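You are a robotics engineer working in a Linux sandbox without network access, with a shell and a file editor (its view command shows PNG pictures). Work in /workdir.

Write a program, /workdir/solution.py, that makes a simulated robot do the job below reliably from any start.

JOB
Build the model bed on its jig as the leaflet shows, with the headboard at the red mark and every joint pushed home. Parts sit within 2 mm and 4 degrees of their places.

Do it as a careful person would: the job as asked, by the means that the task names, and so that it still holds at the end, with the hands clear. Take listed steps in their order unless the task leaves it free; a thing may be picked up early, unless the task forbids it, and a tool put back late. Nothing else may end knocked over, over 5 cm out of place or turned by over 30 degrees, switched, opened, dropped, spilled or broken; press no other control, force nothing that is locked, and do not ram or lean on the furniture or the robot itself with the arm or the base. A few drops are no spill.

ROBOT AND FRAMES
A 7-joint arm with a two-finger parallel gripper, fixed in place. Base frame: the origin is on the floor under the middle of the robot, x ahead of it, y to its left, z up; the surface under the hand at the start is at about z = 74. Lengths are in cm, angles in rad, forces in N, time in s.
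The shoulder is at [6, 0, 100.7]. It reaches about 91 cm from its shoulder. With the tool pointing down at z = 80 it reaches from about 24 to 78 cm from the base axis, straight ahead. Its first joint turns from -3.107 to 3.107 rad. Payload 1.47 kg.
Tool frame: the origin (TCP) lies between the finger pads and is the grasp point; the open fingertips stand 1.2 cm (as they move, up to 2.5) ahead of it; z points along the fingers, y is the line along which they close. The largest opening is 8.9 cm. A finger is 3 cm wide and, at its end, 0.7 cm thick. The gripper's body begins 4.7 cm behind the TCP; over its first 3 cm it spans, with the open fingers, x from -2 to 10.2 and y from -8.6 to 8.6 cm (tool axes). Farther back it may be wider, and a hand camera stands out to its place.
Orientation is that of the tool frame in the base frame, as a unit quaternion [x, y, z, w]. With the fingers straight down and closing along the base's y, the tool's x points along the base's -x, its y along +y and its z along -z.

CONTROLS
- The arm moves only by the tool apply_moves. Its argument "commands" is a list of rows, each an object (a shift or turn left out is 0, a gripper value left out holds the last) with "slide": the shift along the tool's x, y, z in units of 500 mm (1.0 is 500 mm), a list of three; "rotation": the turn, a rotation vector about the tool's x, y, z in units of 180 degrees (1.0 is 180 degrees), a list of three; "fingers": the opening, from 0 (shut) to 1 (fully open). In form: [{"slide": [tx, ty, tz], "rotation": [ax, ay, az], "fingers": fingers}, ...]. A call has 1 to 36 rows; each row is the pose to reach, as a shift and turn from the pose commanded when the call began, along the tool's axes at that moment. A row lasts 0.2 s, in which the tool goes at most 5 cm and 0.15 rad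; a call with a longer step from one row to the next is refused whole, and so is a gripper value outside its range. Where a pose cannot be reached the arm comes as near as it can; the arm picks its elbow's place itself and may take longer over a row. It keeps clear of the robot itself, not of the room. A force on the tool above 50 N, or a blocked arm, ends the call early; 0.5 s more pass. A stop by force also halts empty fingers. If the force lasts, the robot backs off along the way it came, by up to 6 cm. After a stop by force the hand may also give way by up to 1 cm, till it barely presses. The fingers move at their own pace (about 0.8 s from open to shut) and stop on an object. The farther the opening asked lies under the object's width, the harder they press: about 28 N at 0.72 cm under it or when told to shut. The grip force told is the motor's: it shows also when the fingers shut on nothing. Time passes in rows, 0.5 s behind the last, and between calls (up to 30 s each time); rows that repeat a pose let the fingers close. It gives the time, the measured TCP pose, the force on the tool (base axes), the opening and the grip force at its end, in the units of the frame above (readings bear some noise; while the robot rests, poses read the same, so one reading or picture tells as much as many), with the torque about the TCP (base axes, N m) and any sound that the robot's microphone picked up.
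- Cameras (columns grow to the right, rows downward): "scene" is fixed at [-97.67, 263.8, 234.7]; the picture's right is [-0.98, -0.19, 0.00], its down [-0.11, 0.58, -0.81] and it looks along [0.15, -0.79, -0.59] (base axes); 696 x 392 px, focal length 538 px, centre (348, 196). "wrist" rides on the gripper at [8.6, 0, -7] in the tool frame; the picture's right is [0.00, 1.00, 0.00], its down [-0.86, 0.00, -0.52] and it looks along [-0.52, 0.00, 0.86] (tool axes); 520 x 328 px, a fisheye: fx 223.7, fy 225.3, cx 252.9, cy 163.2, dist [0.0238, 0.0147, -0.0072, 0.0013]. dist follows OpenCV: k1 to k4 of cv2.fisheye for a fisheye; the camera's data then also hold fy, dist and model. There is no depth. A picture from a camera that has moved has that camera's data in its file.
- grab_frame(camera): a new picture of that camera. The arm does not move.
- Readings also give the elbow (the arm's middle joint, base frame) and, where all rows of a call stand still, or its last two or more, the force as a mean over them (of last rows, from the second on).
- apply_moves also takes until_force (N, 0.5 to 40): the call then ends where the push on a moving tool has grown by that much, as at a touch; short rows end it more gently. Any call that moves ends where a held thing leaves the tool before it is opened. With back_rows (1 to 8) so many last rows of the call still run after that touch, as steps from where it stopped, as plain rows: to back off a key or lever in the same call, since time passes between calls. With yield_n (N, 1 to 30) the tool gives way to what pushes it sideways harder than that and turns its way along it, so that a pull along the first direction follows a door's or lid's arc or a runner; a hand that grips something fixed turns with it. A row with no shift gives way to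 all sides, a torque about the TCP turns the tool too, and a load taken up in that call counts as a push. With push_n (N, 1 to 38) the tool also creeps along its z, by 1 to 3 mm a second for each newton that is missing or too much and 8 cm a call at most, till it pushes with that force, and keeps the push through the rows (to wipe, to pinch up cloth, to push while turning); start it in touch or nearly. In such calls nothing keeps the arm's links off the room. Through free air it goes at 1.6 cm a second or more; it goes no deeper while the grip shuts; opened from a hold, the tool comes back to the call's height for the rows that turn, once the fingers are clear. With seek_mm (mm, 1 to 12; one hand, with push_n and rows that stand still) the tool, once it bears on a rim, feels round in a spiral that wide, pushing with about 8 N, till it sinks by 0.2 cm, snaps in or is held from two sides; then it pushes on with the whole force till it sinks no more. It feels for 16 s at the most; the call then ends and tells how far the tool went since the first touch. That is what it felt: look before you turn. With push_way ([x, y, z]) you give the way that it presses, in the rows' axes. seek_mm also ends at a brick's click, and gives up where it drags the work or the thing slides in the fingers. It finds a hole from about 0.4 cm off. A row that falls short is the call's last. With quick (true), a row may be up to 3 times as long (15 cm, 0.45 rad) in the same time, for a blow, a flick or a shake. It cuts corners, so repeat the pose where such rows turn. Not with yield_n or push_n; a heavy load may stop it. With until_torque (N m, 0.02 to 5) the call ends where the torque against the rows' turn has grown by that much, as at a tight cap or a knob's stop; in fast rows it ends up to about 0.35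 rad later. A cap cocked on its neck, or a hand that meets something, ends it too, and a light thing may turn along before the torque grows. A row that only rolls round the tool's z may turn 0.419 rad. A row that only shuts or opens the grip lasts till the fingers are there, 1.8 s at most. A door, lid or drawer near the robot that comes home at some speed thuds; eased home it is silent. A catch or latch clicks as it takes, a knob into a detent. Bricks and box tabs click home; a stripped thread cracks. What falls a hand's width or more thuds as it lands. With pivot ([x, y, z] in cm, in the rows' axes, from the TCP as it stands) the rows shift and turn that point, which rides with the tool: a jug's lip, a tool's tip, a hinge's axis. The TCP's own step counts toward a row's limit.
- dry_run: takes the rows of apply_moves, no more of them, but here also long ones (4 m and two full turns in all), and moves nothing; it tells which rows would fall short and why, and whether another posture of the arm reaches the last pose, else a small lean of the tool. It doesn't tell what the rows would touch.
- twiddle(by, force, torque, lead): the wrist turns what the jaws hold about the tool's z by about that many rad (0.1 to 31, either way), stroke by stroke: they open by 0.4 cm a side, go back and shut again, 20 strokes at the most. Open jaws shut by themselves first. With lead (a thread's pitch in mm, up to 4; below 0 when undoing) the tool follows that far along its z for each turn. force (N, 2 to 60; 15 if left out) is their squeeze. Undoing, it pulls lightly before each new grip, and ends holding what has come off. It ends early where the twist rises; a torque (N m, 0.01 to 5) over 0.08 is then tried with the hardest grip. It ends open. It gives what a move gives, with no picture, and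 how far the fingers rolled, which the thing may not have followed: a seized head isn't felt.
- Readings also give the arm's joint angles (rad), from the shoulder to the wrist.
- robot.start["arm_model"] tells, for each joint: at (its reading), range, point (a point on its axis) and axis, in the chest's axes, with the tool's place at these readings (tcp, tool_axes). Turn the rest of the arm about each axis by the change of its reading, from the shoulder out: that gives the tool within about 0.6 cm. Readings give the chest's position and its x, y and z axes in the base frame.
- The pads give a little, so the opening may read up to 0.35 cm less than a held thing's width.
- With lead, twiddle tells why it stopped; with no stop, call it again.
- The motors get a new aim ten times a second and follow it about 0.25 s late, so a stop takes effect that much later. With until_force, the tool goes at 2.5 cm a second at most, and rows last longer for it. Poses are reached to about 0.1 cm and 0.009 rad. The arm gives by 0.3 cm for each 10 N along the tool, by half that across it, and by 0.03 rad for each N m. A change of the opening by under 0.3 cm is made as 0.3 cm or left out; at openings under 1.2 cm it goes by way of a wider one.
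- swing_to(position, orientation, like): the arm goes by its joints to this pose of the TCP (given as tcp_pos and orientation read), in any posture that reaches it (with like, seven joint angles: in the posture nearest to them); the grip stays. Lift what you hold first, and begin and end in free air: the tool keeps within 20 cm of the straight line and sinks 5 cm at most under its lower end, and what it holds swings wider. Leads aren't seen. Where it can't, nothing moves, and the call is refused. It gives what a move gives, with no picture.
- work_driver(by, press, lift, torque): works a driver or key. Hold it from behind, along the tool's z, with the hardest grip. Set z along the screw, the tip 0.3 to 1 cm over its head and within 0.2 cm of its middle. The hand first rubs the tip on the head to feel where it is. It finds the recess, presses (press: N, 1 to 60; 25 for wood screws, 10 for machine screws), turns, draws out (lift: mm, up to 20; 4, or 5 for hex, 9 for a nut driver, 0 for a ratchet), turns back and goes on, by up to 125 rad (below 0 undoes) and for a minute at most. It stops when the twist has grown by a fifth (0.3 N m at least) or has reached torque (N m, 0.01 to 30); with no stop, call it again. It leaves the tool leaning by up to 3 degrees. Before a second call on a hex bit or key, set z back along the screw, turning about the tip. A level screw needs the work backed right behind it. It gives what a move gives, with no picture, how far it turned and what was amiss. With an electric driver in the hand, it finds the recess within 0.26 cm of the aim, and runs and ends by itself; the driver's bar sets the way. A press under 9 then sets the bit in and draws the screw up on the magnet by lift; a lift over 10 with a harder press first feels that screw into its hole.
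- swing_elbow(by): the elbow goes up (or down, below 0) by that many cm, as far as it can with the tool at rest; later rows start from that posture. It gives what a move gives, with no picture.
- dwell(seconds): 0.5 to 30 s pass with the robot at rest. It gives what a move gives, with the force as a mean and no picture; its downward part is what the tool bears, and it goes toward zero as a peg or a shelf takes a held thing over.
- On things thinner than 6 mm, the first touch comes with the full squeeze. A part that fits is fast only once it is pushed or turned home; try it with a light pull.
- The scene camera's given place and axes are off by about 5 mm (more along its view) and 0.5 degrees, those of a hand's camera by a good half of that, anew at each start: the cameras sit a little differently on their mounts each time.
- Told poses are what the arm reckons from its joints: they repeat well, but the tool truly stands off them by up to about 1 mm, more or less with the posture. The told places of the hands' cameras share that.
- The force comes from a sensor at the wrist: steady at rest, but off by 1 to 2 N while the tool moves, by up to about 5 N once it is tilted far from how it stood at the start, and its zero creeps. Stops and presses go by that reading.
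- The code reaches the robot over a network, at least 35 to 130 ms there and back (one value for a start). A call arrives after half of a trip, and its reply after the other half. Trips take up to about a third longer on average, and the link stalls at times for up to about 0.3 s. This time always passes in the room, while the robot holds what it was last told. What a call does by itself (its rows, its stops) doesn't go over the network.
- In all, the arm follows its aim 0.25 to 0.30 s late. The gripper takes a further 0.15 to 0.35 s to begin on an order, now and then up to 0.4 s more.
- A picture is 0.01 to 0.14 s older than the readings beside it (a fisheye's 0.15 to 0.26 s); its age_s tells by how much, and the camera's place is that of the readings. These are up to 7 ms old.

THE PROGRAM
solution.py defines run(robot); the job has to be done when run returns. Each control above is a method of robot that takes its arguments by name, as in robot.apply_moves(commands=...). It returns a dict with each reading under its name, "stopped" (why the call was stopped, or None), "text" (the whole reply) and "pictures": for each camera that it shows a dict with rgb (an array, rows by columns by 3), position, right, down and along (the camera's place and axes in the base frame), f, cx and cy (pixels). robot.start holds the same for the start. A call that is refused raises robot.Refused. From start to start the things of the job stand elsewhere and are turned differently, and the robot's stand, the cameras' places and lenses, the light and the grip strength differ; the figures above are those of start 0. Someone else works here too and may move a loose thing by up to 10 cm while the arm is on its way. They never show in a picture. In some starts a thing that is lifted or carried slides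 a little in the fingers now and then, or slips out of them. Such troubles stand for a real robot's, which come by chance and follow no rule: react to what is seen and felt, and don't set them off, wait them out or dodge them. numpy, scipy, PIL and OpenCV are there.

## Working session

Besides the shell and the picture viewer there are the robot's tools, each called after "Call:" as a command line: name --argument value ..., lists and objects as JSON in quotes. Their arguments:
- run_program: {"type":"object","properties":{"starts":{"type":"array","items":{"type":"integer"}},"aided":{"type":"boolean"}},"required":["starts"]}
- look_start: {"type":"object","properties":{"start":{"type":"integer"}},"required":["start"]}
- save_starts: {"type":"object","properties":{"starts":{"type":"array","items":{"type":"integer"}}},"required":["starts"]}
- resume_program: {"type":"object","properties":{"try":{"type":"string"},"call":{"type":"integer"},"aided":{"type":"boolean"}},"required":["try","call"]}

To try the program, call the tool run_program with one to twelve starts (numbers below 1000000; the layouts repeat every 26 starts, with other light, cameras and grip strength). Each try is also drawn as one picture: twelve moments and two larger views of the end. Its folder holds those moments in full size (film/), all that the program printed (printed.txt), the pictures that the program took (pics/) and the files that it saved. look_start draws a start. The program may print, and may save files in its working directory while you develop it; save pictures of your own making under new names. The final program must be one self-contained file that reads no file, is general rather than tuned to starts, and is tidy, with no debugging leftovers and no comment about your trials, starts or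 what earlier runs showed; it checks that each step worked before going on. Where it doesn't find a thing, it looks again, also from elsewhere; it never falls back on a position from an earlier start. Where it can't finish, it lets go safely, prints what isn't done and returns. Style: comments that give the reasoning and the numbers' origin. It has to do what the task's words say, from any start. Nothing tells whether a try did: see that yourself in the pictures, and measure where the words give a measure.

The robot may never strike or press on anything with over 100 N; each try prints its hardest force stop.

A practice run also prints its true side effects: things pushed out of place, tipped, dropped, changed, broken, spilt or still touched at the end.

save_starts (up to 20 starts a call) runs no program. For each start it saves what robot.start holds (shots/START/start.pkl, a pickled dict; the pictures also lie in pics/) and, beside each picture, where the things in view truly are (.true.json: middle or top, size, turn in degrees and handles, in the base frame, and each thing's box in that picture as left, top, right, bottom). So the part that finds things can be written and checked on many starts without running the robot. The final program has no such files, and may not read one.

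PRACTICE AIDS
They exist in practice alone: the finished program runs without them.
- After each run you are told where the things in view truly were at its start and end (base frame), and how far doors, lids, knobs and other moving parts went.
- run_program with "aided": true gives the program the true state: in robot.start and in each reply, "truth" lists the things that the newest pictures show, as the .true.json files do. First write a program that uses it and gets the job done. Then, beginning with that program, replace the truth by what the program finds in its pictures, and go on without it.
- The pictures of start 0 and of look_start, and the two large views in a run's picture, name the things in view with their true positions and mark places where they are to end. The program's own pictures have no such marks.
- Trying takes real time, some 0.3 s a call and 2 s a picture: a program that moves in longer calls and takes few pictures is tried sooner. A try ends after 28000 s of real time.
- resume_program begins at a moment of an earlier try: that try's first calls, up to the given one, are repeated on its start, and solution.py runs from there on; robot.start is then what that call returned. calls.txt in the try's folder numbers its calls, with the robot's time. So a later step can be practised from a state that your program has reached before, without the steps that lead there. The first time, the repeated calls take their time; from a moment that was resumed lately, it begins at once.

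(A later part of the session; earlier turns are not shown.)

```bash
cd /workdir; cat dev/src/30_vision.py dev/src/35_find.py
```

```text
# ----------------------------------------------------------------------------------------------
# Seeing: the wrist camera, and fitting the parts' edges to its pictures
# ----------------------------------------------------------------------------------------------

FULL_OPENING = 8.88


def tip_reach(opening):
    """How far the fingertips stand ahead of the TCP: they swing on 5.5 cm links, from the given
    1.2 cm when open to the given 2.5 cm when nearly shut."""
    return np.sqrt(5.5 ** 2 - (3.55 - (FULL_OPENING - opening) / 2) ** 2) - 3.0


def finger_boxes(opening):
    """Pad, rib, knuckle and links of both fingers, as (low, high) in the tool frame."""
    tip, inner = tip_reach(opening), opening / 2
    boxes = []
    for half_width, thick, first, last in ((1.5, 0.7, 0, 4), (0.7, 1.2, 1.8, 4), (1.9, 2.2, 4, 7)):
        for side in (-1, 1):
            near, far = sorted((side * inner, side * (inner + thick)))
            boxes.append(((-half_width, near, tip - last), (half_width, far, tip - first)))
    return boxes


class Camera:
    """The fisheye and its place on the tool."""

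    def __init__(self, picture, tool):
        self.focal = np.array([picture["f"], picture["fy"]])
        self.middle = np.array([picture["cx"], picture["cy"]])
        self.bend = np.r_[np.array(picture["dist"])[::-1], 1]
        axes = np.array([picture["right"], picture["down"], picture["along"]]).T
        self.told = inverse(tool) @ frame(Rotation.from_matrix(axes).as_matrix(), picture["position"])
        self.mount = self.told.copy()

    def project(self, local):
        radius = np.hypot(local[..., 0], local[..., 1]) + 1e-9
        angle = np.minimum(np.arctan2(radius, local[..., 2]), 1.6)
        scale = angle * np.polyval(self.bend, angle ** 2) / radius
        return local[..., :2] * scale[..., None] * self.focal + self.middle

    def rays(self, pixels):
        flat = (pixels - self.middle) / self.focal
        angle = radius = np.linalg.norm(flat, axis=-1, keepdims=True) + 1e-9
        for _ in range(8):
            angle = radius / np.polyval(self.bend, angle ** 2)
        return np.concatenate([flat / radius * np.sin(angle), np.cos(angle)], -1)


class View:
    """A picture, the tool's pose when it was taken, and which pixels show the room."""

    def __init__(self, camera, rgb, tool, opening):
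        self.camera, self.tool, self.opening = camera, tool.copy(), opening
        self.image = rgb.astype(np.float32)
        self.slack = np.zeros(6)    # fitted error of the tool's reading, in the camera's axes
        blocked = np.zeros(rgb.shape[:2], np.uint8)
        for low, high in finger_boxes(opening):
            outline = camera.project(carry(inverse(camera.mount), corners(low, high)))
            cv2.fillConvexPoly(blocked, cv2.convexHull(np.round(outline).astype(np.int32)), 1)
        rows, columns = np.indices(blocked.shape)
        # The image circle ends 1.13 focal lengths out; links and housing fill the lowest rows.
        across, down = (columns - camera.middle[0]) / camera.focal[0], (rows - camera.middle[1]) / camera.focal[1]
        blocked[(np.hypot(across, down) > 1.12) | (down > 0.58)] = 1
        blocked[(down > 0.4) & (np.abs(across) > opening / 22) & (np.abs(across) < 0.8)] = 1
        blocked[[0, -1]] = blocked[:, [0, -1]] = 1
        self.free = cv2.dilate(blocked, np.ones((7, 7), np.uint8)) == 0

    @property
    def pose(self):
        return self.tool @ self.camera.mount @ untwist(self.slack)

    def pixels(self, points):
        return self.camera.project(carry(inverse(self.pose), points))

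    def shows(self, pixels, besides=()):
        """Whether the pixels show the room, and something else in it than those things."""
        free = self.free.astype(np.uint8)
        for thing in besides:
            # The fisheye bends long edges, so the outline is drawn piece by piece.
            for outline in self.pixels(carry(thing.pose, thing.shape.pieces)):
                cv2.fillConvexPoly(free, cv2.convexHull(np.round(outline).astype(np.int32)), 0)
        index = np.clip(np.round(pixels).astype(int), 0, np.array(free.shape[::-1]) - 1)
        return free[index[..., 1], index[..., 0]] > 0

    def colours(self, pixels, how=cv2.INTER_LINEAR):
        """The picture at a two-dimensional array of pixels."""
        return cv2.remap(self.image, pixels.astype(np.float32), None, how, borderMode=cv2.BORDER_REPLICATE)

    def visible(self, points, scene):
        seen = self.shows(self.pixels(points))
        eye = self.pose[:3, 3]
        for thing in scene:
            if seen.any():
                seen[seen] = ~thing.hides(points[seen], eye)
        return seen

    def edges(self, points, tangents, reach):
        """Look across each edge point, up to reach pixels to both sides, for the colour step that
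        is most likely it. Gives the pixels found, their distances and how clear the steps are."""
        pixels = self.pixels(points)
        along = self.pixels(points + 0.01 * tangents) - pixels
        end_on = np.linalg.norm(along, axis=1) < 0.025
        along = unit(along)
        across = along[:, ::-1] * (-1, 1)
        offsets = np.arange(-reach - 1, reach + 1.01, 0.5)
        line = pixels[:, None] + offsets[:, None] * across[:, None]
        profile = sum(self.colours(line + k * along[:, None], cv2.INTER_CUBIC) for k in (-1.2, 0, 1.2)) / 3
        # Steps count against the local brightness, so that shadow and exposure do not matter.
        steps = np.linalg.norm(profile[:, 2:] - profile[:, :-2], axis=2)
        steps /= np.linalg.norm(profile.mean(1), axis=1, keepdims=True) + 20
        peak, offsets = steps[:, 1:-1], offsets[2:-2]
        score = np.where((peak >= steps[:, :-2]) & (peak > steps[:, 2:]), peak * np.exp(-0.5 * (offsets / reach) ** 2), 0)
        best = np.arange(len(points)), score.argmax(1)
        # The lens blurs light, not pixel values, which draws a step 0.2 pixels to its dark side.
        light = np.abs(profile) ** 1.7
        light = np.linalg.norm(light[:, 2:] - light[:, :-2], axis=2)
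        before, middle, after = (light[best[0], best[1] + k] for k in range(3))
        offset = offsets[best[1]] + np.clip(0.25 * (before - after) / np.minimum(before - 2 * middle + after, -1e-9), -0.5, 0.5)
        # Wood grain makes steps of about 0.02 per pixel, a good edge 0.1 or more.
        clarity = np.where((score[best] > 0.02) & ~end_on, np.minimum(peak[best] / 0.1, 1), 0)
        return pixels + offset[:, None] * across, offset, clarity


class Body:
    """Things that a fit moves as one. The give is how far they may be off (one standard deviation
    for each of three shifts and three turns) about the anchor, along the anchor's axes."""

    def __init__(self, things, give, anchor=None):
        self.things, self.give = things, np.array(give, float)
        self.anchor = shift(*things[0].centre) if anchor is None else anchor
        self.moved = np.zeros(6)
        self.origins = [thing.pose for thing in things]

    def nudge(self, step):
        self.moved += step
        motion = self.anchor @ untwist(self.moved) @ inverse(self.anchor)
        for thing, origin in zip(self.things, self.origins):
            thing.pose = motion @ origin


def sightings(view, thing, scene):
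    """The thing's edge points that the view should show, and their directions."""
    points = carry(thing.pose, thing.shape.points)
    seen = view.visible(points, scene)
    return points[seen], thing.shape.tangents[seen] @ thing.pose[:3, :3].T


def fit(views, bodies, scene, reaches, calibrate=False):
    """Move the bodies till their edges lie on those in the views: one robust Gauss-Newton step
    for each search reach (pixels). With calibrate, the camera's mount and the errors of the
    tool's readings are fitted too. Returns each body's remaining standard deviations."""
    camera = views[0].camera
    give = [body.give for body in bodies]
    if calibrate:
        # The mount is told to about 3 mm and 0.3 degrees; readings differ by some 0.3 mm.
        give += [(0.4,) * 3 + (0.006,) * 3] + [(0.03,) * 3 + (0.001,) * 3] * len(views)
    stiffness = 1 / np.concatenate(give) ** 2
    mount_index = 6 * len(bodies)
    sighted = {}
    for round_, reach in enumerate(reaches):
        normal, slope = np.diag(stiffness), np.zeros(len(stiffness))
        for v, view in enumerate(views):
            eye = view.pose
            for b, body in enumerate(bodies):
                for thing in body.things:
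                    if round_ % 3 == 0:
                        sighted[v, thing] = view.visible(carry(thing.pose, thing.shape.points), scene)
                    seen = sighted[v, thing]
                    if not seen.any():
                        continue
                    points = carry(thing.pose, thing.shape.points[seen])
                    tangents = thing.shape.tangents[seen] @ thing.pose[:3, :3].T
                    found, _, clarity = view.edges(points, tangents, reach)
                    # The miss, in pixels, of each point from the plane through the found edge.
                    sight = points - eye[:3, 3]
                    plane = unit(np.cross(camera.rays(found) @ eye[:3, :3].T, tangents))
                    plane *= camera.focal[0] / np.linalg.norm(sight, axis=1, keepdims=True)
                    miss = (plane * sight).sum(1)
                    weight = clarity / (1 + (miss / (reach / 4)) ** 2) ** 2
                    axes = body.anchor[:3, :3]
                    rates = [plane @ axes, np.cross(points - body.anchor[:3, 3], plane) @ axes]
                    index = list(range(6 * b, 6 * b + 6))
                    if calibrate:
                        rates += [-plane @ eye[:3, :3], np.cross(plane, sight) @ eye[:3, :3]] * 2
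                        index += [*range(mount_index, mount_index + 6),
                                  *range(mount_index + 6 * v + 6, mount_index + 6 * v + 12)]
                    rates = np.hstack(rates)
                    normal[np.ix_(index, index)] += rates.T @ (rates * weight[:, None])
                    slope[index] += rates.T @ (weight * miss)
        state = [body.moved for body in bodies]
        if calibrate:
            state += [twist(inverse(camera.told) @ camera.mount)] + [view.slack for view in views]
        step = -np.linalg.solve(normal, slope + stiffness * np.concatenate(state)).reshape(-1, 6)
        for body, part in zip(bodies, step):
            body.nudge(part)
        if calibrate:
            camera.mount = camera.mount @ untwist(step[len(bodies)])
            for view, part in zip(views, step[len(bodies) + 1:]):
                view.slack = view.slack + part
    return np.sqrt(np.diag(np.linalg.inv(normal)))[:mount_index].reshape(-1, 6)


# ----------------------------------------------------------------------------------------------
# Finding things: a plan of the bench suggests places, and the edges in the pictures decide
# ----------------------------------------------------------------------------------------------

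BENCH_AREA = (20, -60), (96, 80)    # all of the bench that the arm can reach


def tints(rgb):
    """Redness, yellowness and lightness as logarithms: light and colour cast only add to them."""
    red, green, blue = np.moveaxis(np.log(rgb + 8), -1, 0)
    return np.stack([red - green, green - blue, green], -1)


class Plan:
    """The views redrawn as one picture from straight above, on a level plane. What the known
    things hide is left out."""

    CELL = 0.2

    def __init__(self, views, low, high, height, known=()):
        self.low, self.height = np.array(low, float), height
        x, y = np.meshgrid(*(np.arange(a, b, self.CELL) for a, b in zip(low, high)))
        grid = np.stack([x, y, np.full_like(x, height)], -1)
        total, weights, least_red = 0, 1e-12, np.full(x.shape, 9.0)
        for view in views:
            sight = view.pose[:3, 3] - grid
            steep = unit(sight)[..., 2]
            pixels = view.pixels(grid)
            usable = view.shows(pixels, known) & (steep > 0.55)
            tint = tints(view.colours(pixels))
            weight = usable * steep ** 8
            total, weights = total + tint * weight[..., None], weights + weight
            least_red = np.where(usable, np.minimum(least_red, tint[..., 0]), least_red)
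        self.seen = least_red < 9
        mean = total / weights[..., None]
        self.bare = np.median(mean[self.seen], axis=0)
        self.tint = np.where(self.seen[..., None], mean - self.bare, 0).astype(np.float32)
        self.unexplained = self.seen.astype(np.uint8)
        # A cell that looks red from every side lies in a part, not behind one.
        self.red = np.where(self.seen, least_red - self.bare[0], 0).astype(np.float32)

    def wood(self, wood):
        """About 1 on that wood and 0 on the bench. The limits lie half way between the woods'
        tints: redness 0.3 and more for cherry, 0.15 for the dark plank and 1 for the mark."""
        redness, yellowness, lightness = np.moveaxis(self.tint, -1, 0)
        if wood == "mark":
            return np.clip((redness - 0.55) / 0.3, 0, 1)
        if wood == "cherry":
            return np.clip((self.red - 0.05) / 0.2, 0, 1)
        if wood == "dark":
            return np.clip(self.red / 0.1, 0, 1) * np.clip(-lightness / 0.4 - 1, 0, 1)
        # Pale wood is only a little lighter than the bench, so it is told from what lies round it.
        ridge = cv2.morphologyEx(cv2.blur(lightness + 1.5 * yellowness, (3, 3)), cv2.MORPH_TOPHAT, np.ones((13, 13)))
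        return np.clip((ridge - 0.04) / 0.2, 0, 1) * (self.red < 0.1)

    def erase(self, thing):
        outline = np.round((thing.corners()[:, :2] - self.low) / self.CELL).astype(np.int32)
        cv2.fillConvexPoly(self.unexplained, cv2.convexHull(outline), 0)

    def bars(self, wood, length, width, count):
        """The best places for a bar of that wood and size, as (score, x, y, yaw)."""
        image = (self.wood(wood) * cv2.erode(self.unexplained, np.ones((3, 3)))).astype(np.float32)
        image = cv2.morphologyEx(image, cv2.MORPH_TOPHAT, np.ones((35, 35)))    # no part is 7 cm wide
        side = int(np.hypot(*image.shape))
        half_length, half_width = length / 2 / self.CELL, width / 2 / self.CELL

        def mean(picture, along, across, at=(0, 0)):
            box = cv2.blur(picture, (int(along) | 1, int(across) | 1))
            return [np.roll(box, (round(k * at[1]), round(k * at[0])), (0, 1)) for k in (-1, 1)]

        best, yaws = np.zeros(image.shape, np.float32), np.zeros(image.shape)
        # From one yaw to the next, the bar's ends move by half a centimetre.
        for yaw in np.arange(0, np.pi, min(1 / length, 0.15)):
            warp = cv2.getRotationMatrix2D(np.array(image.shape[::-1]) / 2, np.degrees(yaw), 1)
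            warp[:, 2] += (side - np.array(image.shape[::-1])) / 2
            level = cv2.warpAffine(image, warp, (side, side))
            inner = mean(level, 2 * half_length - 2, 2 * half_width - 2)[0]
            flanks = mean(level, 2 * half_length, 3, (0, half_width + 3))
            tips = mean(level, 7, 2 * half_width - 2, (half_length - 5, 0))
            beyond = mean(level, 3, 2 * half_width - 2, (half_length + 3, 0))
            score = (inner - np.maximum(*flanks) / 2 - np.minimum(*flanks) / 2) / 2 + (sum(tips) - sum(beyond)) / 4
            score = np.minimum(score, 1.5 * (inner - np.minimum(*flanks)))
            score = cv2.warpAffine(score, warp, image.shape[::-1], flags=cv2.WARP_INVERSE_MAP | cv2.INTER_LINEAR)
            yaws[score > best] = yaw
            best = np.maximum(best, score)
        peaks = np.argwhere((best > 0.2) & (best == cv2.dilate(best, np.ones((9, 9)))))
        found = [(best[r, c], *(self.low + self.CELL * np.array([c, r])), yaws[r, c]) for r, c in peaks]
        return sorted(found, reverse=True)[:count]


def rests(kind, any_way=False):
    """The ways a part can lie with its longer side along x: as the kit is laid out, or on any face."""
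    shape = SHAPES[kind]
    return [attitude for attitude in shape.attitudes if shape.extent(attitude)[0] >= shape.extent(attitude)[1]
            and (any_way or (abs(attitude[2, 0]) if kind == "post" else attitude[2, 2]) == 1)]


def nearest_views(views, thing, count):
    """The views that show most of the thing, largest."""
    points = carry(thing.pose, thing.shape.points[::7])

    def worth(view):
        return (view.shows(view.pixels(points)) / ((points - view.pose[:3, 3]) ** 2).sum(1)).sum()
    return sorted(views, key=worth, reverse=True)[:count]


def evidence(views, thing, scene):
    """How many of the thing's edge points lie on an edge in the views, and how many should:
    each for the edges that run along the part in the picture and for those that run across it,
    which alone show a lengthwise shift. Points that crowd closer than 2 pixels count for less."""
    found, expected = np.zeros(2), np.zeros(2)
    for view in views:
        points, tangents = sightings(view, thing, scene)
        if len(points):
            _, offset, clarity = view.edges(points, tangents, 2)
            edge, axis = (view.pixels(points + Shape.SPACING * way) - view.pixels(points) for way in (tangents, thing.lengthwise))
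            across = (np.abs((unit(edge) * unit(axis)).sum(1)) < 0.87).astype(int)
            weight = np.minimum(np.linalg.norm(edge, axis=1) / 2, 1)
            found += np.bincount(across, weight * np.sqrt(clarity) * np.exp(-0.5 * (offset / 0.7) ** 2), 2)
            expected += np.bincount(across, weight, 2)
    return found, expected


def merit(views, thing, scene):
    """The evidence beyond chance: a wrong guess meets some edge about three times in ten."""
    found, expected = evidence(views, thing, scene)
    return (found - 0.3 * expected).sum()


def borne_out(views, thing, scene):
    """A right pose meets 70 to 95 in a hundred of its edges, fewer of the short ones across."""
    found, expected = evidence(views, thing, scene)
    return found.sum() > 0.5 * expected.sum() + 5 and found[1] >= 0.35 * expected[1] - 1


def plain_to_see(views, thing, scene):
    """A fallen part may lie in so many ways that some wrong guess meets six in ten of its edges,
    most easily from afar. The right one meets two thirds or more."""
    found, expected = (count.sum() for count in evidence(views, thing, scene))
    return found > 0.62 * expected > 120 and borne_out(views, thing, scene)


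def gone(views, thing, scene):
    """Whether the views show the thing's place well, and no more of its edges than chance would."""
    found, expected = evidence(views, thing, scene)
    return expected.sum() > 100 and found.sum() < 0.38 * expected.sum()


def right_wood(views, thing, scene, bare):
    """Whether the thing's own wood shows at its place; the planks differ in nothing else. Against
    the bare bench, redness and yellowness add up to about 0.27 for the dark one, 0.5 for cherry
    and -0.12 for paper."""
    shape, others = thing.shape, [other for other in scene if other is not thing]
    core = carry(thing.pose, shape.core[::5])
    seen = [tints(view.colours(view.pixels(core[None])))[0, view.visible(core, others)] for view in views]
    redness, yellowness, _ = np.median(np.vstack(seen + [bare]), axis=0) - bare
    if "plank" in thing.kind and (redness + yellowness < 0.39) != (shape.wood == "dark"):
        return False
    return (redness < 0.1) == (shape.wood == "pale") and redness + yellowness > -0.06


def refine(views, thing, scene, give, anchor=None):
    """Fit one thing, also trying shifts along its length that are too long for a fit to catch."""
    fit(views, [Body([thing], give, anchor)], scene, (8, 6, 4, 3, 2))
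    start, scores = thing.pose, {}
    way = thing.lengthwise * (1, 1, give[2] > 0.05)     # never into the bench that it stands on
    for slide in np.arange(-12, 13) * 0.125:
        thing.pose = shift(*(slide * way)) @ start
        found, expected = evidence(views, thing, scene)
        # Long edges fit wherever the part is put, so for them it is the misses that tell.
        scores[slide] = (found - (0.8, 0.3) * expected).sum() - abs(slide)
    thing.pose = shift(*(max(scores, key=scores.get) * way)) @ start
    fit(views, [Body([thing], give, anchor)], scene, (3, 2, 2))


LYING = (1, 1, 0.01, 0.001, 0.001, 0.1)     # the give of a part that lies on something level


def overlap(part, other):
    """Whether a part would run into another thing by more than a fit can be off."""
    return other.shape.solid(carry(inverse(other.pose) @ part.pose, part.shape.core)).any()


def search(views, plan, floor, wanted, scene, any_way=False):
    """Find the wanted kinds of part (a list, with repeats) lying at the height of floor, among
    the known things of the scene. The best borne out are taken first; their marks are then wiped
    off the plan, so that fainter ones come up in the next pass."""
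    wanted, found, tried = list(wanted), [], {}
    for thing in scene:
        if thing.corners()[:, 2].max() > floor + 0.3:
            plan.erase(thing)
    for extra in (2, 4, 8, 12):
        for kind in sorted(set(wanted)):
            shape = SHAPES[kind]
            for number, attitude in enumerate(rests(kind, any_way)):
                length, width, height = shape.extent(attitude)
                for _, x, y, yaw in plan.bars(shape.wood, length, width, wanted.count(kind) + extra):
                    key = kind, number, round(x, 1), round(y, 1)
                    if key not in tried:
                        thing = Thing(kind, shift(x, y, floor + height / 2) @ turn(z=yaw) @ attitude)
                        near = nearest_views(views, thing, 6)
                        around = [thing] + [t for t in scene + found if t.distance(thing.centre) < 20]
                        fit(near, [Body([thing], LYING)], around, (6, 5, 4, 3, 2, 2))
                        good = borne_out(near, thing, around) and right_wood(near, thing, around, plan.bare)
                        tried[key] = thing, merit(near, thing, around), good
        for thing, _, good in sorted(tried.values(), key=lambda guess: -guess[1]):
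            if good and thing.kind in wanted and not any(overlap(thing, other) for other in scene + found):
                wanted.remove(thing.kind)
                found.append(thing)
                plan.erase(thing)
    return found


def find_jig(views, bench):
    """The jig, by its red mark; fitting it also tells the camera's true place on the tool."""
    best, best_merit = None, 0
    for _, x, y, yaw in Plan(views, *BENCH_AREA, bench + SHAPES["jig"].size[2]).bars("mark", 10, 1.6, 3):
        for side in (-1, 1):
            jig = Thing("jig", shift(x, y, bench) @ turn(z=yaw + side * np.pi / 2) @ shift(x=-MARK_X))
            near = nearest_views(views, jig, 8)
            fit(near, [Body([jig], (1, 1, 0.5, 0.001, 0.001, 0.1))], [jig], (12, 10, 8, 6, 5, 4, 3))
            # Till the camera's place is known, the views disagree and the edges fit only loosely.
            found, expected = evidence(near, jig, [jig])
            if (found - 0.15 * expected).sum() > best_merit:
                best, best_merit = jig, (found - 0.15 * expected).sum()
    return best
```

```bash
cd /workdir; cat dev/src/37_space.py dev/src/40_arm.py dev/src/45_room.py
```

```text
# ----------------------------------------------------------------------------------------------
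# Finding a fallen part that leans on others: its long edges are located in space first
# ----------------------------------------------------------------------------------------------

class Sketch:
    """The straight edges in a view that no known thing accounts for. They are found in the view
    redrawn as by a pinhole camera that looks straight down, where straight lines stay straight."""

    FOCAL, HALF = 220, 330      # pixels; as sharp as the fisheye, and 56 degrees to each side

    def __init__(self, view, scene):
        self.eye = view.pose[:3, 3]
        pixels = view.pixels(self.eye + self.rays(np.indices((2 * self.HALF,) * 2).T))
        known = np.uint8(~view.shows(pixels))
        known[self.index(self.cells(np.vstack([sightings(view, thing, scene)[0] for thing in scene])))] = 1
        known = cv2.dilate(known, np.ones((5, 5)))
        # Red tells the woods' faces apart, blue tells cherry from the bench.
        image = np.uint8(70 * np.log(view.colours(pixels) / 8 + 1))
        found = [cv2.createLineSegmentDetector().detect(image[..., channel].copy())[0] for channel in (0, 2)]
        ends = np.vstack([np.zeros((0, 2, 2))] + [some.reshape(-1, 2, 2) for some in found if some is not None])
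        fresh = known[self.index(np.linspace(ends[:, 0], ends[:, 1], 12))].mean(0) < 0.7
        ends = ends[fresh & (np.linalg.norm(ends[:, 1] - ends[:, 0], axis=1) > 16)]
        self.ends = self.rays(ends)
        self.lines = cv2.polylines(np.zeros_like(known), list(np.int32(np.round(ends))), False, 1, 2)

    def rays(self, cells):
        return np.insert((cells - self.HALF) / self.FOCAL, 2, -1, axis=-1)

    def cells(self, points):
        sight = points - self.eye
        return self.HALF + self.FOCAL * sight[..., :2] / np.maximum(-sight[..., 2:], 0.1)

    def index(self, cells):
        return tuple(np.moveaxis(np.round(cells).astype(int).clip(0, 2 * self.HALF - 1), -1, 0)[::-1])


def long_edges(views, scene, room, longest, count):
    """The longest unexplained edges above the free bench that most views agree on, each as a
    frame at its middle with x along it. Any two edges from two views define one."""
    sketches, lines = [Sketch(view, scene) for view in views], []
    for one, two in itertools.permutations(sketches, 2):
        if np.linalg.norm(one.eye - two.eye) > 30:
            continue
        planes = np.cross(two.ends[:, 0], two.ends[:, 1])
        depths = (planes @ (two.eye - one.eye))[:, None, None] / (np.einsum("mk,nek->mne", planes, one.ends) + 1e-9)
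        ends = (one.eye + depths[..., None] * one.ends).reshape(-1, 2, 3)
        lines.append(ends[(np.abs(ends[..., 2] - room.bench - 9.7) < 10).all(1)])
    lines = np.vstack(lines)
    middles, lengths = lines.mean(1), np.linalg.norm(lines[:, 1] - lines[:, 0], axis=1)
    samples = np.linspace(lines[:, 0], lines[:, 1], 12)
    agreeing = sum(sketch.lines[sketch.index(sketch.cells(samples))].mean(0) for sketch in sketches)
    scores = (agreeing - 2.2) * np.sqrt(lengths) * (lengths < longest + 0.5) * (middles[:, 2] > room.bench + 0.4)
    # An edge that runs along the surface of something is that of a shadow.
    for thing in scene:
        scores *= thing.distance(samples[::5]).mean(0) > 0.4
    scores *= room.read(cv2.dilate(room.clutter, np.ones((21, 21))), middles) <= room.bench
    for _ in range(count):
        if not (scores > 0).any():
            return
        best = scores.argmax()
        along = unit(lines[best, 1] - lines[best, 0])
        yield frame(Rotation.align_vectors([along], [(1, 0, 0)])[0].as_matrix(), middles[best])
        scores[np.linalg.norm(np.cross(lines - middles[best], along), axis=2).max(1) < 0.6] = 0


ANY_WAY = (0.4, 0.4, 0.4, 0.1, 0.1, 0.1)    # the give of a part that may lean


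def flips(thing):
    """The thing turned over and end for end: its block stays, its pockets change sides."""
    shape = thing.shape
    for attitude in shape.attitudes[1:]:
        if (shape.extent(attitude) == shape.size).all():
            yield Thing(thing.kind, thing.pose @ shift(*shape.centre) @ attitude)


def along_edge(views, kind, edge, scene):
    """The best pose of a part that has this long edge: first its roll round it, then its place along it."""
    shape = SHAPES[kind]

    def worth(thing):
        return merit(views, thing, scene + [thing])

    blocks = {tuple(shape.extent(attitude)): attitude for attitude in shape.attitudes
              if shape.extent(attitude)[0] > shape.size.max() / 2}
    guesses = []
    for attitude, roll in itertools.product(blocks.values(), np.arange(16) * np.pi / 8):
        guesses.append(Thing(kind, edge @ turn(x=roll) @ shift(0, *shape.extent(attitude)[1:] / 2) @ attitude))
        fit(views, [Body(guesses[-1:], (0.01, 0.1, 0.1, 0.3, 0.02, 0.02), edge)], guesses[-1:], (5, 3, 2))
    slides = [shift(*(by * edge[:3, 0])) for by in np.arange(-shape.size.max() / 2, shape.size.max() / 2, 0.7)]
    guesses = [max((Thing(kind, slide @ guess.pose) for slide in slides), key=worth)
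               for guess in sorted(guesses, key=worth)[-2:]]
    guesses += [flip for guess in guesses for flip in flips(guess)]
    for guess in guesses:
        refine(views, guess, scene + [guess], ANY_WAY)
    return max(guesses, key=worth)


def search_space(views, wanted, scene, room, bare):
    """Find the wanted kinds of part however they lie, as long as they rest on something."""
    guesses, found = [], []
    heights = cv2.dilate(room.heights(scene), np.ones((5, 5)))
    for edge in long_edges(views, scene, room, max(SHAPES[kind].size.max() for kind in wanted), 12):
        if any(guess.distance(edge[:3, 3]) < 0.5 for _, guess in guesses):
            continue
        around = [thing for thing in scene if thing.distance(edge[:3, 3]) < 25]
        for kind in sorted(set(wanted)):
            near = nearest_views(views, Thing(kind, edge), 6)
            guess = along_edge(near, kind, edge, around)
            points = carry(guess.pose, guess.shape.points)
            met, expected = (count.sum() for count in evidence(near, guess, around + [guess]))  #D
            log("   edge", edge[:3, 3], kind, guess.centre, f"{met / (expected + 1):.2f}", evs(near, guess, around + [guess]), right_wood(near, guess, around, bare), [t.kind for t in around if overlap(guess, t)], f"{room.headroom(heights, points):.2f}")  #D
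            if (plain_to_see(near, guess, around + [guess]) and right_wood(near, guess, around, bare)
                    and points[:, 2].min() > room.bench - 0.4 and room.headroom(heights, points) < 0.4
                    and not any(overlap(guess, other) for other in around)):
                guesses.append((merit(near, guess, around + [guess]), guess))
    for _, guess in sorted(guesses, key=lambda guess: -guess[0]):
        if (sum(thing.kind == guess.kind for thing in found) < wanted.count(guess.kind)
                and not any(overlap(guess, other) for other in found)):
            found.append(guess)
    return found


# ----------------------------------------------------------------------------------------------
# The arm
# ----------------------------------------------------------------------------------------------

class Trouble(Exception):
    """A step did not go as planned."""


class Kinematics:
    """The arm model of robot.start, for choosing grips and postures that the arm can reach."""

    def __init__(self, start):
        model = start["arm_model"]
        chest = frame(np.array(start["chest axes"], float).T, start["chest position"])
        self.rest, self.range = np.array(model["at"]), np.array(model["range"])
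        self.axes = unit(np.array(model["axis"]) @ chest[:3, :3].T)
        self.points = carry(chest, model["point"])
        axes = Rotation.from_matrix(np.array(model["tool_axes"]).T).as_matrix()
        self.tool = chest @ frame(axes, model["tcp"])
        self.shoulder = self.points[1]
        self.length = np.linalg.norm(np.diff(self.points[1::2], axis=0), axis=1).sum()
        self.wrist = carry(inverse(self.tool), self.points[5])

    def forward(self, joints):
        turns = Rotation.from_rotvec(self.axes * (joints - self.rest)[:, None]).as_matrix()
        pose, axes, points = np.eye(4), [], []
        for rot, axis, point in zip(turns, self.axes, self.points):
            axes.append(pose[:3, :3] @ axis)
            points.append(carry(pose, point))
            pose = pose @ frame(rot, point - rot @ point)
        return pose @ self.tool, np.array(axes), np.array(points)

    def bearing(self, position):
        return np.arctan2(position[..., 1] - self.shoulder[1], position[..., 0] - self.shoulder[0])

    def spare(self, pose):
        """How much farther the arm could stretch. The wrist joint lies on a circle round the tool's z."""
        x, y, z = np.einsum("...ij,...i->j...", pose[..., :3, :3], self.shoulder - pose[..., :3, 3])
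        return self.length - np.hypot(np.hypot(x, y) - np.hypot(*self.wrist[:2]), z - self.wrist[2])

    def swivel(self, pose):
        """The tool's yaw, counted from the direction away from the shoulder. Joint 7 is at
        about minus this, so it must never pass through half a turn."""
        return wrap(np.arctan2(pose[..., 0, 1], -pose[..., 1, 1]) - self.bearing(pose[..., :3, 3]))

    def solve(self, pose, joints=None):
        """Joint angles for a tool pose, in the plain elbow-up posture unless others are given
        to start from; None if there are none."""
        if joints is None:
            joints = [self.bearing(pose[:3, 3]), 0.5, 0, 1.6, 0, 1.0, -self.swivel(pose)]
        joints = np.array(joints, float)
        for _ in range(40):
            now, axes, points = self.forward(joints)
            # 30 cm of shift weigh as much as 1 rad of turn.
            error = np.r_[(pose[:3, 3] - now[:3, 3]) / 30, twist(pose @ inverse(now))[3:]]
            if np.abs(error).max() < 5e-4:
                return joints
            jacobian = np.vstack([np.cross(axes, now[:3, 3] - points).T / 30, axes.T])
            step = jacobian.T @ np.linalg.solve(jacobian @ jacobian.T + 1e-3 * np.eye(6), error)
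            step *= min(1, 0.4 / np.abs(step).max())
            joints = np.clip(joints + step, self.range[:, 0] + 0.05, self.range[:, 1] - 0.05)
        return None


class Arm:
    """Moves the tool along straight lines and keeps the newest readings."""

    def __init__(self, robot):
        self.robot = robot
        self.kinematics = Kinematics(robot.start)
        self.read(robot.start)
        self.aim = self.pose.copy()

    def read(self, reply):
        self.reply = reply
        self.pose = frame(Rotation.from_quat(reply["orientation"]).as_matrix(), reply["tcp_pos"])
        self.force = np.array(reply["contact_force"], float)
        self.opening = reply["grip_width"]
        self.joints = np.array(reply["joint angles"], float)

    def call(self, control, **arguments):
        try:
            self.read(getattr(self.robot, control)(**arguments))
        except self.robot.Refused as refusal:
            raise Trouble(f"the robot refused a move: {refusal}") from refusal

    def follow(self, poses, opening=None, **options):
        """One row for each pose. Returns None, or why the arm stopped on the way."""
        poses = list(poses)
        while poses:
            rows, sent, origin = [], [self.aim], inverse(self.aim)
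            while poses and len(rows) < 36:
                step = twist(origin @ poses[0])
                if rows and (np.linalg.norm(step[3:]) > 2.8 or np.linalg.norm(step[:3]) > 140):
                    break
                rows.append({"slide": (step[:3] / 50).tolist(), "rotation": (step[3:] / np.pi).tolist()})
                if opening is not None:
                    rows[-1]["fingers"] = float(np.clip(opening / FULL_OPENING, 0, 1))
                sent.append(poses.pop(0))
            self.call("apply_moves", commands=rows, **options)
            why = self.reply["stopped"] or ("out of reach" if "out of reach" in self.reply["text"] else None)
            if why:
                self.aim = self.halted(sent)
                return why
            self.aim = sent[-1]
        return None

    def halted(self, sent):
        """After a stop, the pose commanded lies on the rows' line, as far along as the tool got."""
        points = np.array([pose[:3, 3] for pose in sent])
        way = unit(points[-1] - points[0])
        aim = shift(*(way * (way @ (self.pose[:3, 3] - points[0])))) @ sent[0]
        error = twist(inverse(aim) @ self.pose)
        return aim if np.abs(error[:3]).max() < 0.3 and np.abs(error[3:]).max() < 0.02 else self.pose.copy()

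    def settle(self):
        """In free air the tool scatters evenly round the pose commanded, which tells where that is."""
        self.aim = self.aim @ untwist(0.5 * twist(inverse(self.aim) @ self.pose))

    def line(self, start, goal, step=4.0):
        """Poses from start to goal, within the limits of a row (5 cm, 0.15 rad). The yaw goes
        the way round that joint 7 allows."""
        kin = self.kinematics
        yaws = [kin.swivel(p) + kin.bearing(p[:3, 3]) for p in (start, goal)]
        tilts = [turn(z=-yaw) @ frame(p[:3, :3]) for yaw, p in zip(yaws, (start, goal))]
        tilt = twist(inverse(tilts[0]) @ tilts[1])[3:]
        way = goal[:3, 3] - start[:3, 3]
        angle = abs(yaws[1] - yaws[0]) + np.linalg.norm(tilt)
        count = int(np.ceil(max(np.linalg.norm(way) / step, angle / 0.14, 1e-6)))
        return [shift(*(start[:3, 3] + k * way)) @ turn(z=yaws[0] + k * (yaws[1] - yaws[0]))
                @ tilts[0] @ turn(*(k * tilt)) for k in np.arange(1, count + 1) / count]

    def move(self, *goals, step=4.0, rest=0, **options):
        """Go through the goals and stay there for so many rows; returns like follow."""
        poses = [self.aim]
        for goal in goals:
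            poses += self.line(poses[-1], goal, step)
        return self.follow(poses[1:] + poses[-1:] * rest, **options)

    def wiggle(self):
        """Under a light push straight down, go once round a circle of 1.2 mm: that eases a part
        down a lead-in, and strains one that is already home by 5 N at most."""
        circle = [shift(0.12 * np.cos(a), 0.12 * np.sin(a)) @ self.aim for a in np.arange(13) * np.pi / 6]
        self.follow([self.aim] * 3 + circle + [self.aim] * 2, push_n=8, push_way=(-self.aim[2, :3]).tolist())
        self.aim = self.pose.copy()

    def feel_round(self):
        """Under a light push straight down, spiral out by up to 4 mm till what is held sinks."""
        self.call("apply_moves", commands=[{}] * 3, push_n=8, seek_mm=4, push_way=(-self.aim[2, :3]).tolist())
        self.aim = self.pose.copy()

    def twisting(self, poses):
        """How far from its plain posture the arm would come out of these rows. It takes the least
        joint motion for each row, as solve does; near a straight wrist that can twist it up."""
        joints, plain = self.joints, self.kinematics.solve(poses[-1])
        for pose in poses:
            joints = self.kinematics.solve(pose, joints)
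            if joints is None:
                return np.inf
        return 0 if plain is None else np.abs(joints - plain).max()

    def swing(self, goal):
        """Go by the joints, into the plain posture."""
        joints = self.kinematics.solve(goal)
        if joints is None:
            raise Trouble("a pose is out of reach")
        self.call("swing_to", position=goal[:3, 3].tolist(), like=joints.tolist(),
                  orientation=Rotation.from_matrix(goal[:3, :3]).as_quat().tolist())
        self.aim = self.pose.copy()


# ----------------------------------------------------------------------------------------------
# Keeping clear of the room
# ----------------------------------------------------------------------------------------------

@functools.lru_cache(None)
def hand_points(opening, margin):
    """The outside of the hand in the tool frame, thickened by the margin, as points too close for
    a post's prong to pass between. The body is as given, 0.3 cm larger: links (which close in
    with the fingers), housing, camera and flange."""
    # A finger counts as a wedge, from its 0.7 cm end to its hinge 6 cm up and 3.2 cm out.
    x, share, up = lattice((-1.5 - margin, 0, 0), (1.5 + margin, 1, 6.8), 0.4).T
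    y = opening / 2 - margin + share * (0.7 + 0.42 * up + 2 * margin)
    fingers = [np.c_[x, side * y, tip_reach(opening) - up] for side in (-1, 1)]
    links = max(5.8, 4.5 + opening / 2)
    body = [((-2.3, -links, -7.7), (2.3, links, -4.4)), ((-4.1, -5.8, -15), (4.1, 5.8, -7.7)),
            ((2.3, -4, -13), (10.7, 4, -4.4)), ((-4.5, -4.5, -20), (4.5, 4.5, -15))]
    # The wrist joint, 4.5 cm thick each way, lies 7.6 cm to any side of the tool's z.
    wrist = [(12 * np.cos(a), 12 * np.sin(a), z) for a in np.arange(0, 6.28, 0.1) for z in (-20, -25, -30)]
    return np.vstack(fingers + [lattice(np.subtract(low, margin), np.add(high, margin), 0.7) for low, high in body] + [wrist])


@functools.lru_cache(None)
def mitten(opening):
    """The hand with the gap between its fingers filled: on the way, nothing may get into that."""
    return np.unique(np.vstack([hand_points(round(share * opening, 1), 0) for share in (0, 0.35, 0.7, 1)]), axis=0)


class Room:
    """The height of everything on the bench, as a map."""

    CELL = 0.1

    def __init__(self, plan, jig, parts):
        """Starts from what a plan at bench height shows besides the jig and the parts."""
        self.low, self.bench = plan.low, np.float32(plan.height)
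        for thing in [jig] + parts:
            plan.erase(thing)
        redness, yellowness, lightness = np.moveaxis(cv2.blur(plan.tint, (3, 3)), -1, 0)
        x = plan.low[0] + plan.CELL * np.arange(plan.seen.shape[1])
        heights = np.zeros(plan.seen.shape, np.float32)
        # Wares such as trays count as 4 cm high (the tray is 3.5). What is dark in front of the parts is the floor.
        wares = (plan.red > 0.15) | ((lightness < -1) & (x > jig.centre[0] - 15))
        for patch in self._patches(wares & (cv2.erode(plan.unexplained, np.ones((7, 7))) > 0), 15, 1):
            heights[patch] = 4
        # Leaflets stand at the back, leaning away at 60 degrees; paper is 0.12 bluer than the bench.
        for patch in self._patches((redness + yellowness < -0.085) & (lightness > -0.15) & (x > jig.centre[0] + 8), 3, 25):
            front = np.where(patch.any(1), x[patch.argmax(1)], x[-1]).astype(np.float32)
            rise = 1 + 1.9 * (x - cv2.erode(front[:, None], np.ones((21, 1))))
            heights = np.maximum(heights, rise.clip(max=35) * np.maximum.accumulate(patch, axis=1))
        scale = plan.CELL / self.CELL
        heights = cv2.dilate(heights.astype(np.float32), np.ones((3, 3)))
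        self.clutter = self.bench + cv2.resize(heights, None, fx=scale, fy=scale, interpolation=cv2.INTER_NEAREST)
        # Between the places where the kit was laid out there is surely bench.
        self.used = self._fill(np.zeros(self.clutter.shape, np.uint8), np.vstack([t.corners() for t in parts]), 1) > 0

    def _fill(self, chart, points, value):
        cells = np.round((points[:, :2] - self.low) / self.CELL).astype(np.int32)
        return cv2.fillConvexPoly(chart, cv2.convexHull(cells), value)

    @staticmethod
    def _patches(mask, speck, gap):
        """The mask as convex patches of 10 square cm or more, specks dropped and gaps bridged (cells)."""
        mask = cv2.morphologyEx(mask.astype(np.uint8), cv2.MORPH_OPEN, np.ones((speck, speck)))
        count, labels = cv2.connectedComponents(cv2.dilate(mask, np.ones((gap, gap))))
        for label in range(1, count):
            cells = np.argwhere((labels == label) & (mask > 0))[:, ::-1].astype(np.int32)
            if len(cells) * Plan.CELL ** 2 > 10:
                yield cv2.fillConvexPoly(np.zeros_like(mask), cv2.convexHull(cells), 1) > 0

    def heights(self, things):
        heights = self.clutter.copy()
        blocks = [carry(thing.pose, corners(*cell)) for thing in things for cell in thing.shape.cells]
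        for block in sorted(blocks, key=lambda block: block[:, 2].max()):
            self._fill(heights, block, block[:, 2].max())
        return np.maximum(heights, self.clutter)

    def read(self, chart, points):
        index = np.round((points[:, :2] - self.low) / self.CELL).astype(int)
        index = np.clip(index, 0, np.array(chart.shape[::-1]) - 1)
        return chart[index[:, 1], index[:, 0]]

    def headroom(self, heights, points):
        """How far the lowest of the points is above whatever is under it."""
        return (points[:, 2] - self.read(heights, points)).min()
```

```bash
cd /workdir; cat dev/src/50_plan.py
```

```text
# ----------------------------------------------------------------------------------------------
# Choosing grips and paths
# ----------------------------------------------------------------------------------------------

# part: the part's pose, turned by one of its symmetries; hold: the tool's pose in that frame;
# goal: the lay-by to take the part to, or None for its seat
Grip = collections.namedtuple("Grip", "cost part hold width opening goal")
LOOK_HEIGHT = 7.0       # from this far above its grip, the camera has a part's ends in view
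WIDEST = 6.0            # leaves the fingers 1.4 cm a side
ELBOW_ROOM = 7.0        # what a leaning hand needs beside a part
STOP_COST = 2.2         # a stop at a lay-by is about as bad as seating a part with a lean of 0.4 rad


@functools.lru_cache(None)
def grip_table(kind):
    """The grips tried on a part, as arrays in its frame: cost, tool pose and width. Leaning the
    tool between the faces, or gripping off centre, brings far places within reach; leaning one
    way to take and the other way to put down turns a part over."""
    shape, rows = SHAPES[kind], []
    for axes in QUARTER_TURNS:
        block = frame(axes, shape.centre)       # x along the pads, y across them, z up
        length, width, height = shape.extent(inverse(block))
        if width > WIDEST:
            continue
        spots = [x for x in np.arange(-9, 10) * 1.5 if x == 0 or abs(x) < length / 2 - 0.9]
        depths = {min(d, height - 0.2) for d in ((3.2, 2.2) if length < 4 else (2.0, 1.5, 1.1, 0.65))}
        # A slide along the pads shows only on an edge that runs across the top of the part.
        edges = carry(inverse(block), shape.points[np.abs(shape.tangents @ axes[:, 0]) < 0.5])
        marks = edges[edges[:, 2] > height / 2 - 0.01, 0]
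        pads = np.stack(np.meshgrid(np.arange(-1.35, 1.5, 0.3), (0.05 - width / 2, width / 2 - 0.05),
                                    tip_reach(width) - np.arange(0.15, 3, 0.3)), -1)
        for lean in np.arange(-6, 8) * 0.15:
            tool = tool_pose((0, 0, 0), 0, lean) @ shift(z=-tip_reach(width))
            for along, depth in itertools.product(spots, depths):
                # The pads' lowest corner goes to the depth, and the middle of their hold on the spot.
                hold = block @ shift(along + 0.9 * np.sin(lean), 0, height / 2 - depth + 1.5 * abs(np.sin(lean))) @ tool
                area = shape.solid(carry(hold, pads)).sum((1, 2)).min() * 0.3 ** 2
                # The picture ends 9.4 cm from an upright tool.
                blind = not ((marks > along - 1) & (marks < along + 9.4 + 8 * lean)).any()
                if area > 0.3:
                    cost = (along / 5) ** 2 + (max(depths) - depth) / 2 + 1.5 * blind + 0.2 / area
                    rows.append((cost, hold, width))
    return [np.array(column) for column in zip(*rows)]


def turns_needed(shape, pose):
    """How many quarter turns between the fingers it takes to bring a part upright."""
    if max((pose @ symmetry)[2, 2] for symmetry in shape.symmetries) > 0.7:
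        return 0
    up = np.abs(pose[2, :3]).argmax()
    return 1 if up < 2 and shape.size[1 - up] <= WIDEST else 2


def way_out(thing, tool):
    """The way up from a grip that keeps to the plane of the pads, and how far along it the
    fingertips are 1 cm clear of the part."""
    way = unit((0, 0, 1) - tool[2, 1] * tool[:3, 1])
    tips = carry(tool, [(-1.5, 0, tip_reach(0)), (1.5, 0, tip_reach(0))])
    return way, (thing.corners() @ way).max() + 1 - (tips @ way).min()


class Planner:
    def __init__(self, arm, room, jig):
        self.arm, self.kinematics, self.room, self.jig = arm, arm.kinematics, room, jig

    def outward(self, pose, by):
        bearing = self.kinematics.bearing(pose[:3, 3])
        return shift(by * np.cos(bearing), by * np.sin(bearing)) @ pose

    def strain(self, tools, rise):
        """The cost of tool poses that are come at from so far above. Upright is best: the push
        then runs along the fingers. So are a wrist near its middle and an arm not quite stretched."""
        raised = tools.copy()
        raised[..., 2, 3] += rise
        spare = np.minimum(self.kinematics.spare(tools), self.kinematics.spare(raised))
        tilt, swivel = np.arccos(-tools[..., 2, 2].clip(-1, 1)), np.abs(self.kinematics.swivel(tools))
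        cost = 4 * tilt ** 2 + 0.03 * swivel ** 4 + 0.2 * np.maximum(0, 2.5 - spare) ** 2
        return np.where((spare < 0.3) | (tilt > 1.1) | (swivel > 2.6), np.inf, cost)

    def clear(self, heights, tool, opening, margin=0.15):
        return self.room.headroom(heights, carry(tool, hand_points(round(opening, 1), margin))) > 0.05

    def reachable(self, heights, tool):
        """Whether the arm gets there with its forearm, 5 cm thick each way, clear as well. The
        wrist (joint 6) may straighten only where the distance asks for it."""
        joints = self.kinematics.solve(tool)
        if joints is None or joints[5] < (0.2 if self.kinematics.spare(tool) > 12 else -0.4):
            return False
        elbow, wrist = self.kinematics.forward(joints)[2][[3, 5]]
        forearm = np.linspace(elbow, wrist, 8)[:, None] + lattice((-5, -5, -5), (5, 5, 5), 1)
        return self.room.headroom(heights, forearm.reshape(-1, 3)) > 0

    def grips(self, thing, heights, goals, rise=2, care=1):
        """For each goal that allows one, the easiest grip that takes the thing there. The strain
        at the goal counts care times."""
        def strain(pose, tools, least):
            # The fingertips, under 3 cm below the TCP, come down from 1 cm above the part.
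            top = Thing(thing.kind, pose).corners()[:, 2].max()
            return self.strain(tools, np.maximum(least, top + 4 - tools[..., 2, 3]))

        costs, holds, widths = grip_table(thing.kind)
        costs = costs + strain(thing.pose, thing.pose @ holds, LOOK_HEIGHT)
        costs, holds, widths = (column[costs < np.inf] for column in (costs, holds, widths))
        tools = thing.pose @ holds
        for failed, symmetry in itertools.product(thing.failed_holds, thing.shape.symmetries):
            costs += np.maximum(0, 3 - np.linalg.norm((holds - symmetry @ failed)[:, :3, 3], axis=1) / 2)

        @functools.lru_cache(None)
        def play(k):
            """The most that the fingers can open beyond the part, or 0 if the hand has no room."""
            most = 0
            for spare in (0.5, 0.9, 1.6):
                hand = carry(tools[k], hand_points(round(widths[k] + spare, 1), 0))
                if not self.clear(heights, tools[k], widths[k] + spare) or thing.distance(hand).min() < 0.2:
                    break
                most = spare
            return most if most and self.reachable(heights, tools[k]) else 0

        for goal in goals:
            ends = np.array([goal @ symmetry @ holds for symmetry in thing.shape.symmetries])
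            totals, best = costs + care * strain(goal, ends, rise), None
            for s, k in np.argwhere(totals < np.inf)[totals[totals < np.inf].argsort()]:
                if best and best.cost <= totals[s, k]:
                    break
                if not (play(k) and self.clear(heights, ends[s, k], widths[k] + 0.6)):
                    continue
                cost = totals[s, k] + 0.15 / play(k) ** 2
                if (not best or cost < best.cost) and self.reachable(heights, ends[s, k]):
                    symmetry = thing.shape.symmetries[s]
                    best = Grip(cost, thing.pose @ inverse(symmetry), symmetry @ holds[k],
                                widths[k], widths[k] + play(k), goal)
            if best:
                yield best

    def lay_bys(self, shape, heights, most_turns):
        """Free places near the jig to put a part down, those farthest from everything first."""
        free = (heights <= self.room.bench) & self.room.used
        space = cv2.distanceTransform(free.astype(np.uint8), cv2.DIST_L2, 3) * self.room.CELL
        spots = np.array([(x, y, 0) for x in range(-26, 9, 2) for y in range(-28, 29, 2)]) + self.jig.centre
        places, front = [], self.room.low[0] + self.room.CELL * self.room.used.any(0).argmax()
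        for attitude, yaw in itertools.product(shape.attitudes, (0, np.pi / 4)):
            if turns_needed(shape, attitude) == most_turns:
                extent = shape.extent(attitude)
                pose = turn(z=yaw) @ attitude
                outline = carry(turn(z=yaw), lattice(-extent / 2 * (1, 1, 0), extent / 2 * (1, 1, 0), 1.5))
                room = self.room.read(space, (spots[:, None] + outline).reshape(-1, 3)).reshape(len(spots), -1).min(1)
                # A part on its end keeps so far from the front that it would not topple off the bench.
                worth = np.where(room > 1.5, room - np.maximum(0, extent[2] / 2 + front - spots[:, 0]), -np.inf)
                while worth.max() > -np.inf:
                    x, y, _ = spots[worth.argmax()]
                    places.append((worth.max(), shift(x, y, self.room.bench + extent[2] / 2) @ pose))
                    worth[np.hypot(*(spots[:, :2] - (x, y)).T) < 10] = -np.inf
        return [pose for _, pose in sorted(places, key=lambda place: -place[0])]

    def first_grip(self, thing, heights, step, most_stops=3):
        """The first grip of the easiest way to the step's seat, with the cost of the whole way.
        A part that is far off, or lies the wrong way up, is put down and taken again on the way."""
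        best = next(self.grips(thing, heights, [self.jig.pose @ step.seat], step.entry + 2, care=2), None)
        best = best and best._replace(goal=None)
        for stops in range(1, most_stops + 1):
            if best and best.cost < STOP_COST * stops:
                break
            ways = []
            # The last of three stops is upright and the one before on end; the first only brings it near.
            for grip in self.grips(thing, heights, self.lay_bys(thing.shape, heights, stops - 1)[:32]):
                onward = self.first_grip(Thing(thing.kind, grip.goal), heights, step, stops - 1)
                if onward:
                    ways.append(grip._replace(cost=STOP_COST + grip.cost / 4 + onward.cost))
                if len(ways) == 8 // stops:
                    break
            best = min(ways + [best] * bool(best), key=lambda way: way.cost, default=None)
        return best

    def clearing(self, thing, loose, scene):
        """For a part that is hemmed in: the nearest loose neighbour that can be taken well away
        from it, and the grip for that. None if there is none."""
        edges = carry(thing.pose, thing.shape.points)
        for other in sorted(loose, key=lambda other: other.distance(edges).min()):
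            if other is not thing and other.distance(edges).min() < ELBOW_ROOM:
                heights = self.room.heights([rest for rest in scene if rest is not other])
                places = self.lay_bys(other.shape, heights, turns_needed(other.shape, other.pose))
                places = [place for place in places if Thing(other.kind, place).distance(edges).min() > ELBOW_ROOM]
                grip = next(self.grips(other, heights, places[:32]), None)
                if grip:
                    return other, grip
        return None

    def drag(self, thing, heights):
        """For a part that is out of reach or too close to something: the tool pose that presses
        on it with a corner of the shut fingers, and the way to slide it. None if there is none."""
        shape, up = thing.shape, np.abs(thing.pose[2, :3]).argmax()
        top = thing.centre + thing.pose[:3, up] * np.sign(thing.pose[2, up]) * shape.size[up] / 2
        length = shape.size.max() * (up != shape.size.argmax())
        presses = [shift(*(top + along * length * thing.lengthwise))
                   @ tool_pose((0, 0, 0), self.kinematics.bearing(top) + yaw, lean) @ shift(1.5, 0, -tip_reach(0))
                   for lean in (0.45, 0.75, 1.05) for along in (0, -0.2, 0.2, -0.4, 0.4)
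                   for yaw in (0, -0.6, 0.6, -1.2, 1.2, -1.8, 1.8)]
        presses = [tool for tool in presses if self.strain(tool, 2) < np.inf and self.clear(heights, tool, 0)
                   and self.reachable(heights, tool)]
        core = carry(thing.pose, lattice(shape.low + 0.15, shape.high - 0.15, 0.5))
        places = np.array([place[:3, 3] for place in self.lay_bys(shape, heights, 0)[:8]] or [self.jig.centre])

        def remoteness(point):
            return np.linalg.norm((places - point)[:, :2], axis=1).min()

        ways = []
        heading = np.arctan2(*thing.pose[1::-1, (up + 1) % 3])
        for angle in heading + np.arange(24) * np.pi / 12:
            along = np.array([np.cos(angle), np.sin(angle), 0])
            # With a friction of 0.6 on the bench, a part tips once this ratio passes 0.8.
            tipping = (shape.size[up] * np.abs(along @ thing.pose[:3, :3]) / shape.size).max()
            tools = presses
            for first, last in itertools.pairwise((0, 1.5, 3, 5, 8, 12, 17)):
                shifts = [shift(*(by * along)) for by in np.arange(last, first, -0.5)]
                there = Thing(thing.kind, shifts[0] @ thing.pose)
                on_bench = self.room.read(self.room.used, there.centre[None]) or along @ (self.jig.centre - top) > 0
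                if not on_bench or any(self.room.headroom(heights, carry(step, core)) < -0.2 for step in shifts):
                    break
                tools = [tool for tool in tools if self.strain(shifts[0] @ tool, 2) < np.inf
                         and all(self.clear(heights, step @ tool, 0) for step in shifts[::3])]
                if not tools:
                    break
                grip = next(self.grips(there, heights, [there.pose]), None)
                # If no one drag frees the part, it is at least brought nearer to an open place.
                if grip or remoteness(there.centre) < remoteness(top) - 1:
                    cost = grip.cost + last / 4 if grip else 20 + remoteness(there.centre)
                    ways.append((cost + 30 * max(0, tipping - 0.55), tools[0], last * along))
        return min(ways, key=lambda way: way[0])[1:] if ways else None

    def within_reach(self, pose):
        for _ in range(60):
            if self.kinematics.spare(pose) > 0.3:
                break
            pose = self.outward(pose, -0.5)
        return pose

    def vantage(self, tool, things):
        """The tool pose, drawn in till it can be reached with the open hand well clear of everything."""
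        heights = cv2.dilate(self.room.heights(things), np.ones((41, 41)))
        tool = self.within_reach(tool)
        while self.room.headroom(heights, carry(tool, mitten(FULL_OPENING))) < 2:
            tool = self.within_reach(shift(z=1) @ self.outward(tool, -0.7))
        return tool

    def path(self, goal, things, body, least):
        """Poses that take the body (points in the tool frame) up, across and down to the goal. The
        way across keeps 2 cm from all things and from the least height, but runs no higher than
        it has to: a part that slips then has only a short way to fall."""
        heights = np.maximum(cv2.dilate(self.room.heights(things), np.ones((31, 31))), least)
        start = self.arm.aim
        straight = [start] + self.arm.line(start, goal, 3)
        bow = np.sin(np.linspace(0, np.pi, len(straight)))

        def lifted(pose, level):
            return self.within_reach(shift(z=level - pose[2, 3]) @ pose)

        ways = []
        for pull in (0, 8, 16):     # a bow towards the robot leads round what stands at the back
            across = [self.outward(pose, -pull * share) for pose, share in zip(straight, bow)]
            levels = np.full(len(across), min(start[2, 3], goal[2, 3]))
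            levels[[0, -1]] = start[2, 3], goal[2, 3]
            # The arm cuts corners by about one row, so a pose needs the room of its neighbours too.
            steps = np.abs(np.subtract.outer(*[np.arange(len(across))] * 2))
            for _ in range(40):
                smooth = (levels - 3 * np.maximum(steps - 1, 0)).max(1)
                poses = [lifted(pose, level) for pose, level in zip(across, smooth)]
                short = np.array([2 - self.room.headroom(heights, carry(pose, body)) for pose in poses])
                if short.max() < 0.01:
                    ways.append((smooth.max() + pull / 2, poses))
                    break
                levels = np.where(short > 0, smooth + np.minimum(short, 2), levels)
        if not ways:
            raise Trouble("no free path")
        poses = min(ways, key=lambda way: way[0])[1]
        return poses[:1] + poses + poses[-1:] + [goal]
```

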